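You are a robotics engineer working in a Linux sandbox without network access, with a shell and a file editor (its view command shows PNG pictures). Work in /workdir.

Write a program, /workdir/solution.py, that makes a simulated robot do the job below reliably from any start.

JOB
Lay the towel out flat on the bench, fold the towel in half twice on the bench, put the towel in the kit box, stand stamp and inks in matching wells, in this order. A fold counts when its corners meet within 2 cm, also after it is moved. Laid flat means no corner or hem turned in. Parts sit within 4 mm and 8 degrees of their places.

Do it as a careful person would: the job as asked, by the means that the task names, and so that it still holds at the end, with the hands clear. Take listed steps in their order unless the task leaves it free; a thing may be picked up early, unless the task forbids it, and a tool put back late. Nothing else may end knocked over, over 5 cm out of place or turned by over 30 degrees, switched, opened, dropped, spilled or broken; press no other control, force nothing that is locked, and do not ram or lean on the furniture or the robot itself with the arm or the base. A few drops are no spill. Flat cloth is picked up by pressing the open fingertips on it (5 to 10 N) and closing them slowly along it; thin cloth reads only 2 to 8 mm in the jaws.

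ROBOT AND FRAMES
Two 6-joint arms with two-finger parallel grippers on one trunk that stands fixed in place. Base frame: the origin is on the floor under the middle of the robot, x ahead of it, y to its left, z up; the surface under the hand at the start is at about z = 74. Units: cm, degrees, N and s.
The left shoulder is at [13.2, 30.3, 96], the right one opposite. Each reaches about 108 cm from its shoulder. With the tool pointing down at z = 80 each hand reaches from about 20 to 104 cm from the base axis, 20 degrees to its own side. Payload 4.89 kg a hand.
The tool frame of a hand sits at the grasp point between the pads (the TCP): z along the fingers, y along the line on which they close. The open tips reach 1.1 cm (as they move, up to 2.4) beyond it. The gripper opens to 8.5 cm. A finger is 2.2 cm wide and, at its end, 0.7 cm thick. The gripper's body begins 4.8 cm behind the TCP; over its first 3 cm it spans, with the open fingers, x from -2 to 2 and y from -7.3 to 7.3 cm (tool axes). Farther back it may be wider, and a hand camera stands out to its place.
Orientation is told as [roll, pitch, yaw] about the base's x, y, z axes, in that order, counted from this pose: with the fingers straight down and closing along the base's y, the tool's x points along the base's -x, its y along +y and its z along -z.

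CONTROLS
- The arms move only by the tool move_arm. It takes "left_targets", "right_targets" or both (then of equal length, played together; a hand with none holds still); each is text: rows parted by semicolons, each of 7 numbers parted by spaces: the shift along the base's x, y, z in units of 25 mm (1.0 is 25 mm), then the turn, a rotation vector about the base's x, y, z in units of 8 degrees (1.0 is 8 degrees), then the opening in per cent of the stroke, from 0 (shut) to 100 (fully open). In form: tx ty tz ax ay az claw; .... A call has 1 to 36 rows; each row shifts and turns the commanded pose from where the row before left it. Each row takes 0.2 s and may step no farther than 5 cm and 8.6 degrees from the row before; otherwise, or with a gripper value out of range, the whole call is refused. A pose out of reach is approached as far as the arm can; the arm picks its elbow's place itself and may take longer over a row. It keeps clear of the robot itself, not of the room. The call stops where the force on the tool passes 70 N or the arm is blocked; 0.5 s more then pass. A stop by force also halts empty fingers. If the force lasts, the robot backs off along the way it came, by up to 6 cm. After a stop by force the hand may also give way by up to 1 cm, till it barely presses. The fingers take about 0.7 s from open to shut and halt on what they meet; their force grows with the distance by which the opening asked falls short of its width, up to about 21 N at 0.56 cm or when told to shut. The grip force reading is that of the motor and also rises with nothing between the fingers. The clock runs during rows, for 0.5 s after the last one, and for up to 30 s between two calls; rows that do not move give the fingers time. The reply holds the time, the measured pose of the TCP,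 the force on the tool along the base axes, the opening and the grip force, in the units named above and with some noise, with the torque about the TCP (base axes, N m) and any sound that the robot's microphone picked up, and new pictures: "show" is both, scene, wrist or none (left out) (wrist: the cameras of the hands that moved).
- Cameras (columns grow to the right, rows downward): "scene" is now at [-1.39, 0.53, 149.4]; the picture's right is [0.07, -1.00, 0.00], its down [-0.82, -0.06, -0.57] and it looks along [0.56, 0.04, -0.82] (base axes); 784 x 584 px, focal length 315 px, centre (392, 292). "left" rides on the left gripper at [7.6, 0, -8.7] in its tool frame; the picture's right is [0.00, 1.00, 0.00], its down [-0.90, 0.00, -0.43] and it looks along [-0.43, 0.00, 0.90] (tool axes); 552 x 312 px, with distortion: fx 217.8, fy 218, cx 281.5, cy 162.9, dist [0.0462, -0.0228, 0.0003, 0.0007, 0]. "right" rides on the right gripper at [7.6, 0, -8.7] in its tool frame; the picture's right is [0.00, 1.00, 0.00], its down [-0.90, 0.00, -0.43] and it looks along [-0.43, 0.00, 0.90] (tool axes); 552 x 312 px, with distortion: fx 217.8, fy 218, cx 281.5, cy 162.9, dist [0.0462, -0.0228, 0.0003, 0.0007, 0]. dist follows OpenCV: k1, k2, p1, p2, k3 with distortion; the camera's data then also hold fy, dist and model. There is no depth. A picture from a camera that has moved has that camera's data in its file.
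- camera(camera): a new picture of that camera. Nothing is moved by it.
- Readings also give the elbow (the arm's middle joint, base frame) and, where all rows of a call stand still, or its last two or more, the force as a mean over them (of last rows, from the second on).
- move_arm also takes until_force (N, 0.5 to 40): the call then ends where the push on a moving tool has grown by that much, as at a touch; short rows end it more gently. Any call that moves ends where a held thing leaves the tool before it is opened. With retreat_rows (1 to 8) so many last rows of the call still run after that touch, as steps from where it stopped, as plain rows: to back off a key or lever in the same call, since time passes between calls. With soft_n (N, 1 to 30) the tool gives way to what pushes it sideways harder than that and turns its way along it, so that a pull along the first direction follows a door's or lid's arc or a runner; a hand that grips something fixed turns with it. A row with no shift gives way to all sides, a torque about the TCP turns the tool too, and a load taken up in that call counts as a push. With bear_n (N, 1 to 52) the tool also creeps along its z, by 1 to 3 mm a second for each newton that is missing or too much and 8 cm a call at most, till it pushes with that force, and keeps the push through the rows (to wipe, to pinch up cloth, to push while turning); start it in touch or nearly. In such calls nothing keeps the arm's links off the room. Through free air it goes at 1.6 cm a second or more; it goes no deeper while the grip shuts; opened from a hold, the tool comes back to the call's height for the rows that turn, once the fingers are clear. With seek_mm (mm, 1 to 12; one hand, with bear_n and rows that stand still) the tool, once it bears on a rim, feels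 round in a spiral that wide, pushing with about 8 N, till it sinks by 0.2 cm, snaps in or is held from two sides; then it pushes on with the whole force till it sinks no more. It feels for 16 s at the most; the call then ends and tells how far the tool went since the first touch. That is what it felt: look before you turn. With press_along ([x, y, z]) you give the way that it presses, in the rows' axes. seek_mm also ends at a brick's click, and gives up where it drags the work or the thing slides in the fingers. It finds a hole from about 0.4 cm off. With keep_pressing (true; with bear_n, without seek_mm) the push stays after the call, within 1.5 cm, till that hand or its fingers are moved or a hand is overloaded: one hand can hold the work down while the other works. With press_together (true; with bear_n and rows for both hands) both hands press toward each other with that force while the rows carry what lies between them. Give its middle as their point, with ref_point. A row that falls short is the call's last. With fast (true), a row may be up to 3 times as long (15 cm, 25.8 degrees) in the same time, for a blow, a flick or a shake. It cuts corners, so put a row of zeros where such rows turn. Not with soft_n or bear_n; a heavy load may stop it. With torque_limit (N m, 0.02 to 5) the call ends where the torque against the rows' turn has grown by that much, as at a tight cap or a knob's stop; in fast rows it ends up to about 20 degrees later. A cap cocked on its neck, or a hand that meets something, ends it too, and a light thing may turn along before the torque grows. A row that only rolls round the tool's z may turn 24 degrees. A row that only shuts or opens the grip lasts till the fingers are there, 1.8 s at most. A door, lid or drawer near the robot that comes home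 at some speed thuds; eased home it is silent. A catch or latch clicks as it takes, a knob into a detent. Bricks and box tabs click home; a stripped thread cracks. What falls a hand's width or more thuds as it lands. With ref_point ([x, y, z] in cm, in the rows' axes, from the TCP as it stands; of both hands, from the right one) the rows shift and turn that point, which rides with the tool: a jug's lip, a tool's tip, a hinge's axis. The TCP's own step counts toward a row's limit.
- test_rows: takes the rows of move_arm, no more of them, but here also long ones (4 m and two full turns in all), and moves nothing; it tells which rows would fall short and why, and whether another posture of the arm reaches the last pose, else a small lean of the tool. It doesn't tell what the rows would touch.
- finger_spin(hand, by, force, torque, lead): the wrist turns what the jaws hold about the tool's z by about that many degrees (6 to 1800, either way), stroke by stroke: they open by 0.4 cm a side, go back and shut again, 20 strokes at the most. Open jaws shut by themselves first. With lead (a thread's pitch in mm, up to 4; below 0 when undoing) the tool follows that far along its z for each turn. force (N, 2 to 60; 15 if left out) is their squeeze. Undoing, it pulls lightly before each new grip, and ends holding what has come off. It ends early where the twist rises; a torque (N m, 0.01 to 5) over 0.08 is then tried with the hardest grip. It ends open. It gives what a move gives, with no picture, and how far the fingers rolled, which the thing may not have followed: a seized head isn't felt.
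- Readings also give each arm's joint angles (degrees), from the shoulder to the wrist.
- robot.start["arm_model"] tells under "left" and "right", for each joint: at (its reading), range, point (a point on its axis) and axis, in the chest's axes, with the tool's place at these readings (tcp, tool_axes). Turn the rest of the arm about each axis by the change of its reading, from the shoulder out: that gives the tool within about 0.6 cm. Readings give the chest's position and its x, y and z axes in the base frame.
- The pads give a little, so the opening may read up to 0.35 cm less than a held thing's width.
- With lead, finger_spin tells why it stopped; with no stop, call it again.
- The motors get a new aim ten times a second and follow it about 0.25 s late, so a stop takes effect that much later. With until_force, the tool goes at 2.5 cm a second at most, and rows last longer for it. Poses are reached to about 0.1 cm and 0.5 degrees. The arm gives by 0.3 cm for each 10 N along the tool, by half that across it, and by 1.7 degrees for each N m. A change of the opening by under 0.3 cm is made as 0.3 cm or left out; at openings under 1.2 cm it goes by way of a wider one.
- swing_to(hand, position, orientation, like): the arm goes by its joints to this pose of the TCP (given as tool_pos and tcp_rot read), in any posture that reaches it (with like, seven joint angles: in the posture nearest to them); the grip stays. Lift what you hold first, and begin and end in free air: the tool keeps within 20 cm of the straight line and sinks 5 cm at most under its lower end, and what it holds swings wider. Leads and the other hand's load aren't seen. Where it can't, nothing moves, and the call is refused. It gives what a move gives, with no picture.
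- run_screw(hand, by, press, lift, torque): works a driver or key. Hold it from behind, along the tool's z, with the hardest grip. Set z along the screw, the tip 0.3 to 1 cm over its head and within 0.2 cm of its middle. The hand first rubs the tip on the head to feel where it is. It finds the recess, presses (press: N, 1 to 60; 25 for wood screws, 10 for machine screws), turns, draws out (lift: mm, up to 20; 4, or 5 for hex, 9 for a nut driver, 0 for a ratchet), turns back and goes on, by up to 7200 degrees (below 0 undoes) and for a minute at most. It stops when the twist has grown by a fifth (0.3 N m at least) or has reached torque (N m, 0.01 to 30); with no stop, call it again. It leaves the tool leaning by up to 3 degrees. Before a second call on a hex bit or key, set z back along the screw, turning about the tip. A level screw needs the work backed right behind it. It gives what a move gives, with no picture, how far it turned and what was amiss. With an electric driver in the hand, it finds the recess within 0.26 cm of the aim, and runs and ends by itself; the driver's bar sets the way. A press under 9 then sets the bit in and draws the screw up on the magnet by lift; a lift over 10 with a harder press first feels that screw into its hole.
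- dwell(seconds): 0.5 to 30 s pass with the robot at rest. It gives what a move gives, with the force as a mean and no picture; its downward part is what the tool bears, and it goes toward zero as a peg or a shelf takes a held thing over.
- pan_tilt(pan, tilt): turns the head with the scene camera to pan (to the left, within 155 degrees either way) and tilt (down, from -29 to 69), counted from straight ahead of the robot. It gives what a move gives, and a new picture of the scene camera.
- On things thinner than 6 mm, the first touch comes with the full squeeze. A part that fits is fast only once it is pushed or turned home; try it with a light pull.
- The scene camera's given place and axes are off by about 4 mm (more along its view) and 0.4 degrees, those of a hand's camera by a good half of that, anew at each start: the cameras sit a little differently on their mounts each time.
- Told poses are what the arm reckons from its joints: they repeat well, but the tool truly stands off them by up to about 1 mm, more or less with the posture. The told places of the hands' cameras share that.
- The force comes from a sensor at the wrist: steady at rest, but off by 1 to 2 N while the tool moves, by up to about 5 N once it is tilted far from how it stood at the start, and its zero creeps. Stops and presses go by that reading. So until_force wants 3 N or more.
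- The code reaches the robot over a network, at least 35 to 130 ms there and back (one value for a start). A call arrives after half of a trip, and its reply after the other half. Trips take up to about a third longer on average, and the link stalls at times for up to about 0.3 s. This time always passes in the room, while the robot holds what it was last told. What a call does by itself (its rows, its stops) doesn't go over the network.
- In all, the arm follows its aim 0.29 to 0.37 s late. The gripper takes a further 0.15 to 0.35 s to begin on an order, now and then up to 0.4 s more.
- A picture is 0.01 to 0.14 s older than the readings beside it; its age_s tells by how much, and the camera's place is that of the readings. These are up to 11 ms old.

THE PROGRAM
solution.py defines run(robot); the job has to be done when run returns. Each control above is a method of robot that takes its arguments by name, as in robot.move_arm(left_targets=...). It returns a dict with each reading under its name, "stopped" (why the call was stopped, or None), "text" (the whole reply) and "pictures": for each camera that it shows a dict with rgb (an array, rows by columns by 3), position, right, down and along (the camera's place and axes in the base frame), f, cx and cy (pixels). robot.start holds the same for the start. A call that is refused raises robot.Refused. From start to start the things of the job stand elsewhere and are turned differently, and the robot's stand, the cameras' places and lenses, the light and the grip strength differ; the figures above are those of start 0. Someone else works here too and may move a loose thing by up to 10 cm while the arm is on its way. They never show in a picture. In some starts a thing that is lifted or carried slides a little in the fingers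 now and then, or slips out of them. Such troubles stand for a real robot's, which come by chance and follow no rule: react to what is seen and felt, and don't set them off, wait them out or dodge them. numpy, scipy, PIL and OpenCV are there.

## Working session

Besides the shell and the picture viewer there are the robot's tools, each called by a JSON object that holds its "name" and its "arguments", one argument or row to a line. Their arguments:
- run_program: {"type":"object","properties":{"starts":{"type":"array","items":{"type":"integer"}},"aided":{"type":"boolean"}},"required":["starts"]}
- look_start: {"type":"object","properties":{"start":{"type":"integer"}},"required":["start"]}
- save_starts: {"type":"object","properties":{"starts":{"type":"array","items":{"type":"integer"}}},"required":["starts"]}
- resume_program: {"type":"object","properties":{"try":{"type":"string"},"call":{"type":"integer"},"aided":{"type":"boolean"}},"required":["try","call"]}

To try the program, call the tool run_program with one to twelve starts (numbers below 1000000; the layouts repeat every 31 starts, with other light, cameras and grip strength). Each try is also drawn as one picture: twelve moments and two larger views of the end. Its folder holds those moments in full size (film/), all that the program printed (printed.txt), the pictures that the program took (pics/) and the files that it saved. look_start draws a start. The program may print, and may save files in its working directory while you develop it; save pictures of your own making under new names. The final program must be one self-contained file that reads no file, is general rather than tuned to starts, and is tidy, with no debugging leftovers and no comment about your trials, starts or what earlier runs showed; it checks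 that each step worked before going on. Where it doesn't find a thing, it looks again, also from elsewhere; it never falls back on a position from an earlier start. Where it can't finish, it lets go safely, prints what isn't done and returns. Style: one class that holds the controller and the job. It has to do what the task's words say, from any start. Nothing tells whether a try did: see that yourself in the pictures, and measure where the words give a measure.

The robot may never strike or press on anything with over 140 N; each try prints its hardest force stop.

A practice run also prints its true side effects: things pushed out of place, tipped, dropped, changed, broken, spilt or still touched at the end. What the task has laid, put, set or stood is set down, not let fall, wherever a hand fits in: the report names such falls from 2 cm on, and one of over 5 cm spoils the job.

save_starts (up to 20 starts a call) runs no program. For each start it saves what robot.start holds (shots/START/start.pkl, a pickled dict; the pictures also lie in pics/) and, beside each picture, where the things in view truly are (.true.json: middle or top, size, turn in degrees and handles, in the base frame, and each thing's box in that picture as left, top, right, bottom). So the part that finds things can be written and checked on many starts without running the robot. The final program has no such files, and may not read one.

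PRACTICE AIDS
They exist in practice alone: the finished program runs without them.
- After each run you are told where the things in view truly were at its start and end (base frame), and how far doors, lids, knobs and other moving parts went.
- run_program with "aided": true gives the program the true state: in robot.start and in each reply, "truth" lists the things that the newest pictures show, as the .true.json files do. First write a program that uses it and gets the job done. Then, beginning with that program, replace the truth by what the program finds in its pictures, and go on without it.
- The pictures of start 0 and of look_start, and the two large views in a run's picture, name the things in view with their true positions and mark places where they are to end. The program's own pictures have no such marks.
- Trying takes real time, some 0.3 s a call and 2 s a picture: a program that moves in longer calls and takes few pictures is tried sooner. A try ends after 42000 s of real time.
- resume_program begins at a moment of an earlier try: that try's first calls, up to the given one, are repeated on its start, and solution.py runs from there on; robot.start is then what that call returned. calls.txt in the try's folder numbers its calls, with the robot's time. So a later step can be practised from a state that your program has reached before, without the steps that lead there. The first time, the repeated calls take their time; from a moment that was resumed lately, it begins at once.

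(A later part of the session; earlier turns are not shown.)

```bash
cd /workdir && for s in 156 182 187 125 215 223 97 217 224 151 201 108; do echo "== $s"; grep -h -E ">> (K |LIFTED|SWEPT|ERR|FLAT)" runs/147_start$s/log.txt | grep -v -E "f1.see|\.pin|\.free" | cut -c4-150 | sed 's/| top.* w/w/'; done
```

```text
== 156
FLAT 90 196
K f2.start 120 len  0.3 -0.5  0.5  0.0 out  0.5  0.3 -0.3  0.0 at 23.5 16.3 z  0.1  0.0  0.0  0.2 | 47.8/47.8 w 8.53 8.53
LIFTED 129 left off  0.5 -0.1 0.41 0.23 [1.1, 5.9] > 0.41 0.23 [0.0, 4.5]
ERR 131 stopped in row 12 (left hand): the held thing left the tool; the commanded pose is now the measured 
== 182
FLAT 138 284
K f2.start 168 len -0.1 -0.5  0.5  0.2 out  0.2 -0.3  0.3  0.2 at 23.1 15.8 z  1.7  1.0  0.0  1.3 | 46.6/46.6 w 8.52 8.52
LIFTED 177 right off  0.5  0.2 0.65 0.6 [8.8, 3.0] > 0.55 0.48 [4.3, 0.1]
ERR 179 stopped in row 5 (right hand): the held thing left the tool; the commanded pose is now the measured 
== 187
FLAT 91 197
K f2.start 121 len -0.1 -0.0  0.0 -0.6 out -0.0 -0.1  0.1 -0.1 at 23.6 16.1 z  0.1  0.0  0.0  1.1 | 47.2/47.2 w 8.51 8.47
LIFTED 130 left off  0.1 -0.2 0.65 0.44 [0.3, 14.4] > 0.65 0.44 [0.1, 13.5]
K f2.hang 133 len -1.2  0.1 -0.1 -1.8 out  4.1  3.0 -3.0 -2.3 at 26.7 12.0 | 8.7/8.7 w 0.84 0.4
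K f2.see 142 len -0.6  0.9 -0.9 -2.6 out -1.0  0.1 -0.1  0.5 at 24.6 13.2 z  0.0  0.1  0.1  1.0 | 10.4/10.4 w 8.51 5.04
ERR 142 truly bad
== 125
FLAT 147 305
K f2.start 177 len  0.1  0.0 -0.0 -1.2 out -0.2 -0.2  0.2 -1.1 at 23.5 16.3 z  0.6  0.4  0.0  2.6 | 47.2/47.2 w 8.51 8.51
LIFTED 186 left off -0.0 -0.7 0.45 0.64 [1.5, 4.8] > 0.39 0.64 [0.5, 4.8]
ERR 188 stopped in row 10 (left hand): the held thing left the tool; the commanded pose is now the measured 
== 215
FLAT 117 242
K f2.start 147 len -0.0 -0.3  0.3 -0.9 out  0.5  0.4 -0.4 -1.4 at 23.7 16.8 z  0.7  0.0  0.3  1.9 | 47.7/47.7 w 8.51 8.51
LIFTED 156 left off  0.4 -0.4 0.44 0.6 [2.2, 2.8] > 0.71 0.48 [0.0, 0.3]
K f2.hang 159 len -0.7  0.2 -0.2 -1.8 out -1.1 -1.0  1.0 -0.1 at 23.3 27.4 | 37.5/37.5 w 0.71 0.76
K f2.see 172 len -0.0 -0.3  0.3 -0.8 out -1.0 -0.8  0.8 -0.3 at 19.0 27.4 z  0.8  0.0  0.3  1.9 | 37.5/37.5 w 8.49 5.04
ERR 172 truly bad
== 223
FLAT 69 145
K f2.start 99 len -0.3 -0.1  0.1 -0.3 out -0.3 -0.2  0.2 -0.1 at 23.7 16.3 z  0.2  0.0  0.0  1.0 | 47.4/47.4 w 8.52 8.52
LIFTED 108 right off -0.0  0.1 0.96 1.0 [3.9, 2.0] > 0.88 0.88 [0.2, 0.3]
ERR 109 stopped in row 4 (left hand): the held thing left the tool; the commanded pose is now the measured o
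== 97
FLAT 95 216
K f2.start 125 len  0.1  0.2 -0.2 -0.4 out -0.1 -0.2  0.2  0.2 at 23.7 16.2 z  0.5  0.3  0.5  0.6 | 47.4/47.4 w 8.52 8.52
LIFTED 134 right off  0.1  0.2 0.72 0.41 [28.0, 5.6] > 0.65 0.41 [28.5, 0.8]
K f2.hang 137 len -0.1  0.2 -0.2 -0.4 out -0.7  0.7 -0.7 -1.6 at 24.2 11.4 | 4.6/4.6 w 0.41 0.65
K f2.see 148 len -1.2 -0.3  0.3  0.0 out  2.4  0.7 -0.7 -0.5 at 23.3 10.0 z  0.0  0.0  0.3  0.4 | 6.0/6.0 w 8.52 4.99
ERR 148 truly bad
== 217
FLAT 116 260
ERR 125 stopped in row 4 (left hand): the held thing left the tool; the commanded pose is now the measured o
== 224
ERR late
== 151
FLAT 73 141
K f2.start 103 len -0.4  0.6 -0.6 -0.4 out -0.4 -0.2  0.2 -0.2 at 23.7 16.4 z  0.2  0.0  0.0  0.1 | 47.6/47.6 w 8.51 8.51
LIFTED 112 right off -0.6 -0.0 0.45 0.51 [9.9, 3.8] > 0.45 0.51 [10.1, 3.1]
K f2.hang 115 len -2.2  0.2 -0.2 -1.8 out  1.0 -0.1  0.1  0.2 at 22.6 14.1 | 1.1/2.6 w 0.51 0.45
K f2.see 125 len -2.0 -0.2  0.2 -1.2 out  1.2 -0.0  0.0  0.7 at 21.8 15.7 z  0.4  0.1  0.3  0.5 | 2.5/2.5 w 8.48 4.99
SWEPT 136 left 0.8 0.64 [12.7, 9.0]
ERR 137 stopped in row 6 (left hand): the held thing left the tool; the commanded pose is now the measured o
== 201
FLAT 105 227
K f2.start 135 len  0.5 -0.4  0.4 -0.6 out  0.3  0.2 -0.2 -0.3 at 23.5 16.2 z  0.4  0.0  0.4  0.8 | 47.9/47.9 w 8.52 8.48
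LIFTED 144 right off -0.4  0.6 1.27 0.72 [6.0, 6.6] > 1.27 0.56 [1.8, 6.5]
K f2.hang 147 len -1.7 -1.5  1.5 -3.5 out  0.7 -1.0  1.0  1.4 at 24.4 13.4 | 12.3/13.3 w 0.56 1.12
K f2.see 158 len -2.3 -0.5  0.5 -4.2 out -3.8  0.5 -0.4 -2.3 at 24.4 17.0 z  0.0  0.0  0.3  0.4 | 15.4/15.4 w 8.52 5.04
ERR 158 truly bad
== 108
ERR late
```

```bash
cd /workdir && cp dev/v.py dev/v147.py; for r in $(seq -w 030 056) 104 105 106 107 108 109 110 111 112; do n=$(ls -d runs/${r}_* 2>/dev/null | wc -l); l=$(cat runs/${r}_*/log.txt runs/${r}_*/printed.txt 2>/dev/null | grep -i -E "gap|spread|fold" | grep -v -E "^[0-9]+ t" | tail -2 | cut -c1-150 | tr '\n' '|'); echo "$r($n) $l"; done; tail -14 runs/135_*/solution.py | grep -v SAVED | cut -c1-220
```

```text
030(8)     j.phase='f2'; h=j.fold_crosswise(3)|  File "solution.py", line 1299, in fold_crosswise|
031(8) >> GAP bx.rel 226 03/12 2.4 1.3 01/23 2.3 3.4 02/13 1.6 4.2 [[0.0,0.0,0.6],[0.9,1.9,1.5],[1.1,0.6,1.6],[-1.6,-1.4,1.6]] top 3.3|>> GAP bx.see 231 03/12 2.4 1.3 01/23 2.3 3.4 02/13 1.6 4.2 [[0.0,0.0,0.6],[0.9,1.9,1.5],[1.1,0.6,1.6],[-1.6,-1.4,1.6]] top 3.3|
032(1) 
033(1) 
034(12) >> GAP bx.rel 496 03/12 0.8 5.7 01/23 4.2 3.3 02/13 2.6 3.6 [[0.0,0.0,0.5],[-3.3,-2.5,1.1],[2.2,-1.3,0.5],[-0.8,-0.0,0.7]] top 3.1|>> GAP bx.see 500 03/12 0.8 5.7 01/23 4.2 3.3 02/13 2.6 3.6 [[0.0,0.0,0.5],[-3.3,-2.5,1.1],[2.2,-1.3,0.5],[-0.8,-0.0,0.7]] top 3.1|
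035(6) >> spread FAILED at 48 a corner could not be pinched|>> spread done 72|
036(1) 
037(1) >> spread done 1002|>> spread done 1091|
038(12) >> GAP bx.see 219 03/12 6.6 1.9 01/23 0.7 6.1 02/13 1.4 6.5 [[-0.5,0.9,0.9],[-1.1,1.2,0.9],[0.0,0.0,0.0],[-3.9,-4.7,0.4]] top 3.5|>> spread done 288|
039(12)     j.phase='f1'; hems=j.fold_lengthwise(shape)|  File "solution.py", line 1536, in fold_lengthwise|
040(12) >> GAP f1.pin 184 03/12 31.6 31.9 [31.5, -1.3, -2.7] [31.6, 4.4, -1.4] top 3.2|>> spread 214 side 1 way -1|
041(12) >> spread 196 side 1 way -1|>> spread 218 side 1 way -1|
042(12) >> spread 133 side 1 way -1|>> spread 157 side 1 way -1|
043(12) >> spread FAILED at 143 stopped in row 14 (left hand): the held thing left the tool; the commanded pose is now the|>> spread 189 side 1 way -1|
044(12) >> spread 316 side 1 way -1|>> spread 381 side 1 way -1|
045(12) >> GAP bx.rel 419 03/12 2.6 20.3 01/23 1.6 21.9 02/13 19.8 2.0 [[-1.0,-1.0,1.3],[0.0,0.0,0.5],[8.5,-18.4,0.5],[-0.5,1.5,1.7]] top 3.0|>> GAP bx.see 423 03/12 2.6 20.3 01/23 1.6 21.9 02/13 19.8 2.0 [[-1.0,-1.0,1.3],[0.0,0.0,0.5],[8.5,-18.4,0.5],[-0.5,1.5,1.7]] top 3.0|
046(12) >> GAP f1.pin 134 03/12 32.1 32.6 [-32.1, -0.3, 1.4] [-32.2, -4.9, 0.5] top 2.2|>> spread 187 side 1 way -1|
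047(1) >> GAP bx.rel 57 03/12 1.5 0.7 01/23 0.9 1.3 02/13 1.1 0.9 [[0.0,0.0,0.5],[0.6,-0.6,0.9],[1.1,-0.2,0.7],[0.6,-1.4,0.6]] top 3.7|>> GAP bx.see 60 03/12 1.5 0.7 01/23 0.9 1.3 02/13 1.1 0.9 [[0.0,0.0,0.5],[0.6,-0.6,0.9],[1.1,-0.2,0.7],[0.6,-1.4,0.6]] top 3.7|
048(1) >> GAP bx.rel 56 03/12 0.8 2.0 01/23 1.2 1.4 02/13 1.3 0.7 [[0.0,0.0,0.5],[-1.1,-0.3,1.0],[0.8,-0.8,1.1],[-0.5,-0.6,0.7]] top 3.5|>> GAP bx.see 61 03/12 0.8 2.0 01/23 1.2 1.4 02/13 1.3 0.7 [[0.0,0.0,0.5],[-1.1,-0.3,1.0],[0.8,-0.8,1.1],[-0.5,-0.6,0.7]] top 3.5|
049(12) >> GAP bx.shv 212 03/12 1.2 2.0 01/23 6.9 8.6 02/13 7.6 7.9 [[0.0,0.0,0.0],[6.1,3.2,0.0],[6.6,3.2,1.9],[-1.2,0.2,0.0]] top 4.1|>> GAP bx.see 216 03/12 1.2 2.0 01/23 6.9 8.6 02/13 7.6 7.9 [[0.0,0.0,0.0],[6.1,3.2,0.0],[6.6,3.2,1.9],[-1.2,0.2,0.0]] top 4.1|
050(1) 
051(1) 
052(1) 
053(1) 
054(1) 
055(1) 
056(1) 
104(12) >> spread 73 side 1 way -1|>> spread 198 side 1 way -1|
105(1) 
106(1)  hover 11 x  9.9  7.7  7.5  8.4 y 28.8 28.2 27.8 28.2 z  0.0  0.1  0.3  0.3 gap 2.6/2.6 top 3.0 F -0.3 -0.3|end 14 x  9.9  7.7  7.6  8.5 y 28.8 28.3 27.9 28.2 z  0.0  0.1  0.3  0.3 gap 2.5/2.5 top 2.3 F -1.1 -0.1|
107(1) 
108(1) 
109(1) 
110(1) 
111(1) 
112(1) up 11 x 23.3 23.2 -22.4 -23.4 y  8.8  9.0  7.0  7.2 z  0.0  0.3  0.3  0.0 gap 46.7/46.7 top 1.4 0.1 0.1 [-22.0, 6.5]|mid 12 x 19.8 19.5 -7.1 -18.7 y  9.0  9.3  7.1 -6.5 z  0.0  0.3 10.4  0.0 gap 41.5/41.5 top 11.3 0.1 0.07 [-6.6, 6.6]|
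    def up(h,z): j.to_height({h:P[h]},z)
    def side(bite,th=.16):
        op=bite+.8; mid=edge+(.8-op/2)*hem
        q=min((j.unwound(b,j.at(mid,74,P[b][3]+t,-j.roll_over(th,op)*hem)) for t in(90,-90)),key=lambda q:max(abs(j.posture(b,H[b].pose+[0,0,0,j.wrap(q[3]-P[b][3]),0,0]).twist) for H in p.holds))
        for H in p.holds: H[b].pose=j.unwound(b,H[b].pose+[0,0,0,j.wrap(q[3]-P[b][3]),0,0])
        P[b]=p.holds[0][b].pose
        j.go({b:[j.shifted(q,z=85),j.shifted(q,z=76.5)]},opening=op); j.settle({b:q}); j.stroke({b:hem},0.,10,(4,9,3),th); K(); up(b,1)
    def drag(at,by,op=4.6,lift=.05):
        q=j.at(edge-at*hem,74,P[b][3],P[b][4:]); j.go({b:[j.shifted(q,z=81),j.shifted(q,z=76)]},opening=op); j.settle({b:q}); z=j.pose(b)[2]+lift
        j.move({b:[j.shifted(q,z=z),j.shifted(q,-by*hem,z)]},step=.7); print('F',j.state[b+'_force'],z); j.to_height({b:j.shifted(q,-by*hem)},3); j.go({b:[j.shifted(P[b],z=79)]}); pic(); K()
    def fly(): pic(); j.fly(p); pic(); j.release_ridge(5.); j.checked(j.find_towel(36),PAD_LONG,9)
    around('carry',None,lambda j,*a:j.picture('scene'))
    exec(OPS,dict(globals(),**locals()))
OPS='''side(3.2); over(a); ga(a); fly()'''; INSET=3.2
```

```bash
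cd /workdir && wc -l src/* && cat src/00_head.py && cat src/60_fold.py
```

```text
   152 src/00_head.py
   301 src/10_arm.py
   165 src/20_see.py
   223 src/30_survey.py
   193 src/40_towel_see.py
   447 src/50_towel_hold.py
   129 src/55_smooth.py
   339 src/60_fold.py
   193 src/70_parts.py
  2142 total
"""Lay a towel flat, fold it twice, put it in the kit box, then seat the stamp and the inks.

Units are cm, degrees and N, in the base frame.  A hand's pose is six numbers: the point where
its shut fingertips meet, its yaw, and its lean (a level vector toward which the fingers point,
as long as the angle by which they leave the vertical).
"""
from itertools import combinations, permutations, product
from types import SimpleNamespace

import cv2
import numpy as np
from scipy import ndimage
from scipy.spatial.transform import Rotation

HANDS = ("left", "right")
SIDE = {"left": 1.0, "right": -1.0}
OTHER = {"left": "right", "right": "left"}
NEAR, FAR = -1, 1               # the towel's two long sides, and the ways toward them

BENCH_Z = 74.0
STROKE = 8.5                    # widest opening of the jaws
TIP = 2.4                       # from the TCP to the shut fingertips
CAMERA_MOUNT = (-7.6, 0.0, 8.7 + TIP)   # a hand's camera, from its fingertips
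FINGERTIP_HALVES = (0.9, 0.5)   # of the end face of the shut fingers
WRIST_RANGE = 168.0
MAX_LEAN = 42.0                 # at the bench; with more, the forearm comes down on things
TRUNK_FRONT = 26.0              # a wrist stays ahead of this
NEAREST_HOLD = 32.0             # a crease is carried no nearer to an arm's base
ARM_GAP = 2.5                   # least room between the two arms
ROOM = (15.0, 135.0, -105.0, 115.0)     # x and y bounds of the bench map
WOOD = np.array([1.17, 1.0, 0.815])     # the bench's colour in a balanced picture
WOOD_WARMTH = 0.35

TOWEL_LONG, TOWEL_SHORT = 47.3, 34.4
TOWEL_AREA = TOWEL_LONG * TOWEL_SHORT
TOWEL_DIAGONAL = float(np.hypot(TOWEL_LONG, TOWEL_SHORT))
PAD_LONG, PAD_SHORT = TOWEL_LONG / 2, TOWEL_SHORT / 2      # the towel, folded twice
FIRM = 0.135                    # jaws narrower than this hold cloth by its very edge
DOUBLED = 0.225                 # jaws wider than this hold more than one layer
FOURFOLD = 0.285                # jaws wider than this hold four layers
WEDGED = 0.62                   # jaws wider than this have cloth standing across them
OUTLINE_STEP = 0.2
PATCH = np.array(list(product(np.linspace(-0.5, 0.5, 9), repeat=2)))    # points all over a unit square
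BITES = (2.6, 3.0, 3.8, 4.8)    # how much of a corner a pinch takes in, try after try
TRAIL_WIDTHS = (7, 10, 13, 14, 14, 12, 10, 8, 6)    # room beside a trailed towel, tail to head
FLING = ((-24, 0), (-16, 0), (-8, 0), (0, 0), (0, -2), (-7, -9), (-14, -17), (-17, -20))    # ahead, up
HOVER = 0.12                    # of a smoothing finger above the cloth
GRIP_INSET = 2.2                # of a pinch from the end of a crease
HEM_INSET, HEM_LEAN = 1.0, 21   # of the fingers that have to catch the lower of two hems
RIDGE_OPENING, WIDE_OPENING, RIDGE_FORCE = 4.6, 8.2, 10
CREASE_BITES = {1: 2.3, 2: 2.2, 4: 6.3}     # how much of a crease is in the jaws, by the towel's layers
PAD_THICKNESS = 0.4
ROUGH_TOLERANCE, STRIP_TOLERANCE, PAD_TOLERANCE = 3.0, 2.0, 2.0
DABS = np.arange(-6.6, 6.7, 2.2)            # along each half of the first fold
DAB_INSET = 1.3                 # of a dab from the edge of a fold
TAUTNESS = 0.014                # by this share a carried crease is stretched
BAY_REACH = 13.1                # from the middle of the bay to where the last crease comes to lie
BRINK_ROOM = 28.0               # cloth can hang before a bench that is this far from the robot
# How a lifted crease comes down.  Each stage gives the way still to go and the height, both as
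# a share of the hanging length and some cm, and then the tilt of the hands.
OVER_BRINK = ((1, 7, 1, 2, 0), (1, 6, 0.45, 0, 0), (0.6, 3, 0.37, 0, 20), (0.25, 3, 0, 2.5, 30), (0, 0, 0, 1.3, 30))
OVER_WALL = ((1, 7, 1, 1.5, 0), (1, 0, 1, -0.5, 0), (0.2, 0, 0.36, 0, 0), (0, -0.8, 0, 1.3, 0), (0, 0, 0, 1.3, 30))
WITH_SWING = ((1, 15, 1, 2, 0), (1, -3, 1, -6, 15), (0, 0, 0, 1.2, 30))
SWING = ((0.39, 0), (0, 0), (0.5, 0.125), (1, 1))      # shares ahead and down

WELL_PITCH, STAMP_PITCH = 5.4, 5.8
WELL_Z = BENCH_Z + 2.3          # top of the insert that holds the wells
RING_RADIUS = 2.47
CAP_RADIUS = 1.8
POT_HEIGHT = 4.9
STAMP_SIDE, BLOCK_HEIGHT, STAMP_HEIGHT = 3.8, 2.7, 6.3
KNOB_RADIUS = 1.28
TRAY_Z = BENCH_Z + 0.5          # floor of the tray, and of the box
BOX_HALF, BOX_DEPTH = 14.5, 3.1
BAY_HALVES = np.array([13.8, 10.5])     # of the box's compartment for the towel
INKS = ("red", "yellow", "green", "blue")
PART_HEIGHT = {"stamp": STAMP_HEIGHT, **dict.fromkeys(INKS, POT_HEIGHT)}
GRIP_HEIGHT = {"stamp": BLOCK_HEIGHT, **dict.fromkeys(INKS, 2.4)}    # fingertips above a part's foot


class KitJob:
    """Controls the two arms and carries out the job."""

    def __init__(self, robot):
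        self.robot = robot
        self.state = dict(robot.start)
        self.opening = {hand: self.state[hand + "_grip_width"] for hand in HANDS}
        self.arms = {hand: self.measure_arm(robot.start["arm_model"][hand]) for hand in HANDS}
        self.mount_error = {"left": np.zeros(3), "right": np.zeros(3), "scene": np.zeros(3)}
        self.wood_seen = {camera: [] for camera in self.mount_error}
        self.bench = None
        self.box = None
        self.box_home = None
        self.parts = {}
        self.done = []
        self.site = None
        self.towel_near = None
        self.misses = []
        self.laid = []

    # ------------------------------------------------------------------ small geometry

    @staticmethod
    def changed(record, **fields):
        return SimpleNamespace(**{**vars(record), **fields})

    @staticmethod
    def unit(vector):
        vector = np.asarray(vector, float)
        return vector / np.maximum(np.linalg.norm(vector, axis=-1, keepdims=True), 1e-9)

    @staticmethod
    def heading(vector):
        return float(np.degrees(np.arctan2(vector[1], vector[0])))

    @staticmethod
    def toward(degrees):
        return np.array([np.cos(np.radians(degrees)), np.sin(np.radians(degrees))])

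    @staticmethod
    def leftward(vector):
        return np.array([-vector[1], vector[0]])

    @staticmethod
    def wrap(degrees, period=360.0):
        return (degrees + period / 2) % period - period / 2

    @staticmethod
    def gap(a, b):
        return float(np.linalg.norm(np.asarray(a)[:2] - np.asarray(b)[:2]))

    @staticmethod
    def at(point, z, yaw, lean=(0.0, 0.0)):
        return np.array([point[0], point[1], z, yaw, lean[0], lean[1]], float)

    @staticmethod
    def shifted(pose, by=(0.0, 0.0), z=None):
        pose = np.array(pose, float)
        pose[:2] += by
        if z is not None:
            pose[2] = z
        return pose

    @staticmethod
    def raised(pose, by):
        return pose + [0, 0, by, 0, 0, 0]

    def arc(self, first, last, profile):
        """Poses between two others, each given by its share of the way and its height."""
        return [self.shifted(first + share * (last - first), z=BENCH_Z + height)
                for share, height in profile]

    # ------------------------------------------------------------------ folding and boxing
    # Both hands pinch up the ends of a crease and lift it, so that the two halves hang side by
    # side.  Drawn along as they come down, the hems trail out evenly and lie on each other.

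    def checked(self, shape, long, tolerance):
        """The outline of the folded towel, which has to be a clean rectangle of this length."""
        if min(max(self.misfit(shape, *size)) for size in permutations((long, PAD_SHORT))) > tolerance:
            raise RuntimeError("the towel's corners don't meet")
        return shape

    def crease_of(self, shape, heading, layers):
        """The line to lift an outline by, across the side that runs most nearly along a heading."""
        corners = self.box_round(shape).corners
        sides = np.roll(corners, -1, axis=0) - corners
        sides = (sides - np.roll(sides, 2, axis=0)) / 2
        heading += self.wrap(self.heading(max(sides, key=np.linalg.norm)) - heading, 90)
        length, width = ((sides @ self.toward(heading + turn)).max() for turn in (0, 90))
        return self.crease_at(corners.mean(axis=0), heading, length, width, layers)

    def crease_at(self, centre, heading, length, width, layers):
        """The line to lift a towel by: its middle line, or its last crease once it has four layers.

        Of the depth that the towel will have behind that line, a drop hangs from the fingertips.
        """
        ahead, depth = (length / 2 - CREASE_BITES[4], length) if layers == 4 else (0.0, length / 2)
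        return SimpleNamespace(middle=centre + ahead * self.toward(heading), heading=heading,
                               layers=layers, sense=int(layers == 4), width=width, depth=depth, sidestep=0.0, hem=1,
                               span=width - 2 * GRIP_INSET, drop=depth - CREASE_BITES[layers])

    def crease_after(self, plan):
        """The next line to lift the towel by, once it is halved as planned."""
        crease, turn = plan.crease, 90 * (plan.crease.layers == 1)
        return self.crease_at(self.middle_on(crease, plan.berth), plan.berth.heading + turn,
                              crease.width, crease.depth, 2 * crease.layers)

    def middle_on(self, crease, berth):
        return berth.end + (crease.depth / 2 - crease.drop) * self.toward(berth.heading)

    def fold_lengthwise(self, shape):
        """Fold the flat towel into a long strip.  Gives the crease for the second fold."""
        missing = self.box_round(shape).missing
        plan = self.lift_and_lay(self.crease_of(shape, self.site.angle, 1), self.pinch_ridge)
        self.find_box()
        self.mark_obstacles()
        shape = self.checked(self.find_towel(), TOWEL_LONG, ROUGH_TOLERANCE)
        crease = self.crease_of(shape, self.crease_after(plan).heading, 2)
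        self.press_strip(crease)
        shape = self.checked(self.scan_strip(shape, crease), TOWEL_LONG, STRIP_TOLERANCE)
        # The fuller of the two upper corners is the one to go underneath: it is less apt to turn in.
        return self.changed(self.second_crease(shape, crease.heading), sense=np.sign(missing @ [1, -1, 1, -1]))

    def second_crease(self, shape, heading):
        """The strip's middle line, out to the very hems: only there do fingertips reach the lower layer."""
        crease = self.crease_of(shape, heading, 2)
        way, out = self.toward(crease.heading), self.toward(crease.heading + 90)
        along, across = ((shape.outline - crease.middle) @ np.column_stack([way, out])).T
        more = np.median(across[(abs(along) < 3) & (across > 0)]) - HEM_INSET - crease.span / 2
        return self.changed(crease, middle=crease.middle + more / 2 * out, span=crease.span + more,
                            sidestep=more / 2)

    def scan_strip(self, shape, crease):
        """The strip's outline, seen anew from straight above both of its ends."""
        way = self.toward(crease.heading % 180)
        self.travel({hand: self.overhead(hand, crease.middle + SIDE[hand] * PAD_LONG * way,
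                                         self.heading(-SIDE[hand] * way)) for hand in HANDS}, opening=STROKE)
        return self.silhouette([*map(self.picture, HANDS), *shape.pictures], shape.centre, 35, 0.1) or shape

    def press_strip(self, crease):
        """Dab along the strip's folded side, so that it stays sharp."""
        way = self.toward(crease.heading % 180)
        middle = crease.middle + (crease.width / 2 - DAB_INSET) * self.toward(crease.heading - 90)
        for along in DABS:
            self.dab({hand: middle + (along + SIDE[hand] * 11.6) * way for hand in HANDS}, way, 0.08)
        self.lift(HANDS, 5)

    def dab(self, spots, way, height):
        """Press the cloth down to a height with the open fingertips, round a spot for each hand."""
        stands = self.cheapest({hand: list(self.dabbing_stands(hand, spot, way, height))
                                for hand, spot in spots.items()}, WIDE_OPENING)
        if stands is None:
            return
        if any(abs(stand.pose - self.pose(hand)).max() > 7.5 for hand, stand in stands.items()):
            self.travel({hand: self.raised(stand.pose, 2.6) for hand, stand in stands.items()}, opening=WIDE_OPENING)
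        self.play({hand: [self.shifted(self.pose(hand), z=stand.pose[2] + 2.6),
                          *(self.raised(stand.pose, by) for by in (2.6, 0.6, 0, 0))]
                   for hand, stand in stands.items()}, [1, 2, 1, 1, 2])

    def dabbing_stands(self, hand, point, way, height):
        """The poses in which both open fingertips bear on the cloth round a point."""
        for pose in self.stances(hand, point, way, 0.0, WIDE_OPENING):
            sloping, _, upright = abs(self.turn_of(pose).as_matrix()[2])
            pose[2] += FINGERTIP_HALVES[0] * sloping - self.shortening(WIDE_OPENING) * upright + height
            yield SimpleNamespace(pose=pose, cost=np.hypot(*pose[4:6]) + abs(pose - self.pose(hand))[3:].sum() / 2)

    def fold_across(self, crease):
        """Fold the strip in half.  Gives the crease to carry it by."""
        plan = self.lift_and_lay(crease, self.pinch_ridge)
        shape = self.checked(self.find_towel(36), PAD_LONG, PAD_TOLERANCE)
        # The loose corners splay out as they hang, so their side gets more room in the box.
        return self.changed(self.crease_of(shape, plan.berth.heading, 4), hem=plan.sense, sidestep=-1.2 * plan.sense)

    def box_towel(self, crease):
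        """Lift the folded towel by its last crease into the bay, and see that it lies inside."""
        self.find_box()
        self.lift_and_lay(crease, self.pinch_crease)
        self.find_box()
        shape = self.checked(self.find_towel(36), PAD_LONG, PAD_TOLERANCE)
        if self.depth_in_bay(shape.outline).min() < -1.0:
            raise RuntimeError("the towel hangs over the wall of the box")

    def lift_and_lay(self, crease, grasp):
        """Take the towel by a crease and lay it on the handiest berth.  Gives the plan followed."""
        plan = self.plan_lift(crease)
        self.pick_up(plan, grasp)
        self.fly(plan)
        self.release_ridge(1.8 if crease.layers == 1 else 5.0)
        return plan

    def berths_for(self, crease):
        """Places to lay a crease, the handiest first."""
        if crease.layers == 4:
            return self.berths_in_bay()
        berths = [*self.berths_at_brink(crease), *self.berths_by_box(crease), *self.berths_on_bench(crease)]
        return sorted(berths, key=lambda berth: berth.trouble)[:15]

    def berths_in_bay(self):
        """The ways into the bay: over a wall, or else straight down."""
        return [SimpleNamespace(end=self.box.bay + (BAY_REACH - CREASE_BITES[4]) * way, heading=self.heading(way),
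                                floor=TRAY_Z, profile=OVER_WALL[skip:], trouble=6.0 * skip + self.drift(way))
                for skip in (0, 1) for way in (-self.box.along, self.box.along)]

    def drift(self, way):
        """What speaks against drawing cloth over the box's wall this way: the box follows a little."""
        return max((self.box.centre - self.box_home) @ way, 0) ** 2

    def berths_at_brink(self, crease):
        """Berths onto which the towel is drawn over the near edge of the bench."""
        out, brink = self.bench.edges[2]
        if -brink < BRINK_ROOM:
            return []
        ends = (brink - crease.drop - 3.0) * out + np.outer(np.arange(-60, 60), self.leftward(out))
        return self.rated(crease, ends, self.heading(-out), OVER_BRINK, crease.drop - 1)

    def berths_by_box(self, crease):
        """Berths onto which the strip is drawn out of the bay, over a wall."""
        for way, half in zip((self.box.along, self.box.across), BAY_HALVES * (crease.layers == 2)):
            if half:
                ends = self.box.bay + np.outer([half + crease.drop + 4.0], way)
                yield from self.rated(crease, ends, self.heading(way), OVER_WALL, crease.drop - 2, 1 + self.drift(way))

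    def berths_on_bench(self, crease):
        """Berths with no edge before them, where the lowest layer is apt to end a little short."""
        ends = self.bench.grid.points[::3, ::3, :2].reshape(-1, 2)
        ends = ends[(np.linalg.norm(ends - crease.middle, axis=1) < 45) & (self.elbow_room(ends) > 0)]
        for turn in range(-180, 180, 15):
            trouble = 3.0 * crease.layers + (self.wrap(turn, 180) / (90 * crease.layers)) ** 2
            yield from self.rated(crease, ends, crease.heading + turn, WITH_SWING, crease.drop + 12, trouble)

    def rated(self, crease, ends, heading, profile, run, trouble=0.0):
        """The berths at the best of these ends, by their room over a run and their reach."""
        way, along = self.toward(heading), self.toward(heading + 90)
        bite, (right, side_wall) = crease.depth - crease.drop, self.bench.edges[3]
        patch = (PATCH * [run + bite, crease.width] + [(bite - run) / 2, 0]) @ [way, along]
        again = self.middle_on(crease, SimpleNamespace(end=ends, heading=heading))
        margins = [self.elbow_room(ends[:, None] + patch).min(axis=1) - 2.5]
        for hand, arm in self.arms.items():
            own = ends + SIDE[hand] * along[1] * crease.span / 2 * along - arm.base[:2]
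            spans = np.linalg.norm([own, own - (crease.drop + profile[0][1]) * way], axis=2)
            margins += [*0.6 * (100 - spans), *0.6 * (spans - NEAREST_HOLD),
                        0.5 * (92 - np.linalg.norm(again - arm.base[:2], axis=1)),
                        side_wall - (own + arm.base[:2]) @ right - 20]
        trouble += (np.exp(-0.6 * np.array(margins)).sum(axis=0)
                    + np.linalg.norm(ends - run * way - crease.middle, axis=1) / 300)
        for _ in range(3 if crease.layers == 1 else 1):
            best = trouble.argmin()
            if margins[0][best] > -2:
                yield SimpleNamespace(end=ends[best], heading=heading, floor=BENCH_Z, profile=profile,
                                      trouble=trouble[best])
            trouble[np.linalg.norm(ends - ends[best], axis=1) < 4] = np.inf

    @staticmethod
    def strain(hold):
        return sum(grip.cost for grip in hold.values())

    def holds_on(self, crease):
        """The ways for both hands to stand on the ends of a crease, the most upright first."""
        line, holds = np.array([*crease.middle, BENCH_Z + 1.0, crease.heading, 0.0]), []
        for side in (1, -1):
            ways = [[list(self.posed(hand, self.first_leanings(crease, side * SIDE[hand], turn), line))
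                     for turn in (-90, 90)] for hand in HANDS]
            holds += [self.cheapest(dict(zip(HANDS, options)), RIDGE_OPENING) for options in product(*ways)]
        return sorted(filter(None, holds), key=self.strain)

    @staticmethod
    def first_leanings(crease, end, turn):
        """The ways to pinch one end of a crease, with the fingers leaning along it.

        At the strip's hems they had best lean outward, so that their edges bear on both rims.
        """
        wish, slack = (-HEM_LEAN, 14) if crease.layers == 2 and end == crease.hem else (0, 20)
        return [SimpleNamespace(offset=end * crease.span / 2, turn=turn, lean=lean, pinched=lean, tilt=0,
                                cost=((lean - wish) / slack) ** 2, pose=None) for lean in range(-35, 36, 7)]

    def next_leanings(self, grip, wish):
        """The ways to go on from a grip: leaning nearly as it pinched, and tilted nearly as wished."""
        for bend, tilt in product((0, -9, 9, -18, 18), grip.tilt + np.arange(-30, 31, 10)):
            cost = (bend / 12) ** 2 + ((tilt - wish) / (45 - abs(wish) / 2)) ** 2 + ((tilt - grip.tilt) / 70) ** 2
            yield self.changed(grip, lean=grip.pinched + bend, tilt=tilt, cost=cost)

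    def posed(self, hand, grips, line):
        """Those of these grips on a line (x, y, z, heading) that the arm can take, with their poses."""
        way = self.toward(line[3])
        along = self.leftward(way)
        for grip in grips:
            upright = self.at(line[:2] + grip.offset * along, line[2], line[3] + grip.turn, grip.lean * along)
            tilting = self.turn_of(self.at(line, 0.0, 0.0, -grip.tilt * way))
            pose = self.unwound(hand, self.pose_of(upright[:3], tilting * self.turn_of(upright)))
            if self.manageable(hand, pose, grip.pose):
                yield self.changed(grip, pose=pose)

    def flight(self, crease, berth, turn):
        """The lines by which a crease rises, turns by this much on its way, and lands on a berth."""
        way, heading = self.toward(berth.heading), crease.heading + turn
        sense = np.sign(way @ self.toward(heading))
        end = berth.end + crease.sidestep * self.toward(heading + 90)
        landing = [[*end - (back * crease.drop + more_back) * way,
                    berth.floor + up * crease.drop + more_up, heading, sense * tilt]
                   for back, more_back, up, more_up, tilt in berth.profile]
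        count = int(max(abs(turn) / 22, self.gap(crease.middle, landing[0]) / 14)) + 1
        lines = np.linspace([*crease.middle, 0.0, crease.heading, 0.0], landing[0], 4 * count + 1)
        under = lines[:, :2] + np.multiply.outer(np.linspace(-0.5, 0.5, 7) * crease.span, self.toward(lines[:, 3] + 90).T)
        lines[:, 2] = ndimage.maximum_filter1d(self.ground(under, 3.5).max(axis=0), 7) + crease.drop + 2
        return np.vstack([lines[::4], landing])

    def plan_lift(self, crease):
        plan = self.easiest_lift(crease, 60.0, crease.layers < 4)
        if plan is None:
            raise RuntimeError("the two hands can't carry the towel from where it lies")
        return plan

    def easiest_lift(self, crease, budget, look_ahead):
        """The way to lift and lay a crease that is easiest, counting the lift to follow; or None."""
        best, firsts = None, self.holds_on(crease)
        for berth in self.berths_for(crease):
            for plan in self.flights(crease, berth, firsts, budget):
                if look_ahead and plan.cost < budget:
                    sequel = self.easiest_lift(self.crease_after(plan), min(budget - plan.cost, 25.0), False)
                    plan.cost += sequel.cost + self.narrowness(sequel.crease) if sequel else 25.0
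                if plan.cost < budget:
                    best, budget = plan, 0.9 * plan.cost - 0.3
        return best

    def narrowness(self, crease):
        """What speaks against a crease's place: a little off it, the hands might find no hold."""
        return sum(3.0 for way in self.toward(np.arange(0, 360, 90)).T
                   if not self.holds_on(self.changed(crease, middle=crease.middle + 2.5 * way)))

    def flights(self, crease, berth, firsts, budget):
        """The series of holds that take a crease to a berth.

        Their sense is 1 if the half that lies ahead of the crease comes to lie underneath, else -1.
        """
        turns = {sense: self.wrap(berth.heading - crease.heading + 90 * (1 - sense)) for sense in (1, -1)}
        for (sense, turn), first in product(turns.items(), firsts):
            holds, lines = [first], self.flight(crease, berth, turn)
            cost = berth.trouble + 2 * self.strain(first) + (turn / 120) ** 2 + 4.0 * (sense == -crease.sense)
            cost += 2.0 * (lines[:, 2].max() > TRAY_Z + STAMP_HEIGHT + crease.drop)
            while cost < budget and len(holds) <= len(lines) and abs(turn) < 150:
                line = lines[len(holds) - 1]
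                holds.append(self.cheapest({hand: list(self.posed(hand, self.next_leanings(grip, line[4]), line))
                                            for hand, grip in holds[-1].items()}, 1.0))
                cost += self.strain(holds[-1]) / 3 if holds[-1] else np.inf
            if cost < budget and len(holds) > len(lines):
                yield SimpleNamespace(cost=cost, holds=holds, crease=crease, berth=berth, sense=sense)

    def pick_up(self, plan, grasp):
        """Bring the hands over a crease and grasp it; the hand at the hems is named last."""
        grips = sorted(plan.holds[0].items(), key=lambda item: item[1].offset * plan.crease.hem)
        stands = {hand: grip.pose for hand, grip in grips}
        self.travel({hand: self.aside(hand, stand) for hand, stand in stands.items()}, opening=RIDGE_OPENING)
        self.go({hand: [self.shifted(stand, z=BENCH_Z + 7)] for hand, stand in stands.items()})
        grasp(stands, plan.crease)

    def fly(self, plan):
        """Lift the crease that the hands have pinched, and lay it on its berth."""
        height = max(BENCH_Z + 6, *(self.pose(hand)[2] + 1 for hand in HANDS))
        self.go({hand: [self.shifted(grip.pose, z=height)] for hand, grip in plan.holds[0].items()}, step=1.0)
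        if min(map(self.width, HANDS)) < FIRM:
            raise RuntimeError("a hand has not got hold of the towel")
        paths = {hand: np.array([hold[hand].pose for hold in plan.holds]) for hand in HANDS}
        stretch = TAUTNESS / 2 * (paths["left"] - paths["right"]) * [1, 1, 0, 0, 0, 0]
        paths = {hand: path + SIDE[hand] * stretch for hand, path in paths.items()}
        count = len(plan.berth.profile)
        self.carry({hand: path[1:-count] for hand, path in paths.items()}, step=2.0, ease=6)
        self.towel_near = self.middle_on(plan.crease, plan.berth)
        land = self.swing_down if plan.berth.profile is WITH_SWING else self.draw_down
        land({hand: path[-count:] for hand, path in paths.items()})

    def swing_down(self, paths):
        """Swing the hems back as they come down: landing upright, the lowest would turn under."""
        swings = {hand: [high + (low - high) * [ahead, ahead, down, ahead, ahead, ahead] for ahead, down in SWING]
                  for hand, (high, low, *_) in paths.items()}
        self.carry({hand: [paths[hand][0], swing[0]] for hand, swing in swings.items()}, step=1.6, ease=5)
        self.play({hand: self.pose(hand) + swing[1:] - swing[0] for hand, swing in swings.items()},
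                  [1] * (len(SWING) - 1), fast=True)
        self.draw_down({hand: path[2:] for hand, path in paths.items()})

    def draw_down(self, paths):
        self.carry(paths, step=1.6, ease=3)

    def aside(self, hand, pose):
        """A pose above this one, and well away from the other hand."""
        return self.at(pose[:2] + 12 * self.unit(self.parked(hand)[:2] - self.parked(OTHER[hand])[:2]),
                       BENCH_Z + 13, pose[3], pose[4:6] / 2)

    def pinch_ridge(self, poses, crease):
        """Press the open fingertips on the cloth and push it up between them."""
        self.go({hand: [self.shifted(pose, z=BENCH_Z + 2.5)] for hand, pose in poses.items()},
                opening=2 * CREASE_BITES[crease.layers])
        self.settle(poses)
        self.stroke(dict.fromkeys(poses, np.zeros(2)), 0.0, RIDGE_FORCE, (4, 9, 3))

    def pinch_crease(self, poses, crease):
        """Pin all four layers down with one finger, and sweep the crease up to it with the other."""
        way, opening = self.toward(crease.heading), CREASE_BITES[4] + 1.0
        roll = self.roll_over(PAD_THICKNESS, opening)
        poses = {hand: pose + [*opening / 2 * way, 0, 0, *-roll * way] for hand, pose in poses.items()}
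        self.go({hand: [self.shifted(pose, z=BENCH_Z + 3)] for hand, pose in poses.items()}, opening=opening)
        self.settle(poses)
        for hand in poses:
            self.stroke({hand: way}, 0.0, RIDGE_FORCE, (4, 9, 3), PAD_THICKNESS)

    def release_ridge(self, opening):
        """Open both hands, draw them back along the fingers, and part them."""
        self.set_jaws(HANDS, 1.8)
        poses = {hand: self.pose(hand) for hand in HANDS}
        self.move({hand: [pose - [*7.0 * self.fingers_of(pose), 0, 0, 0], self.aside(hand, pose)]
                   for hand, pose in poses.items()}, step=2.0, opening=opening)
```

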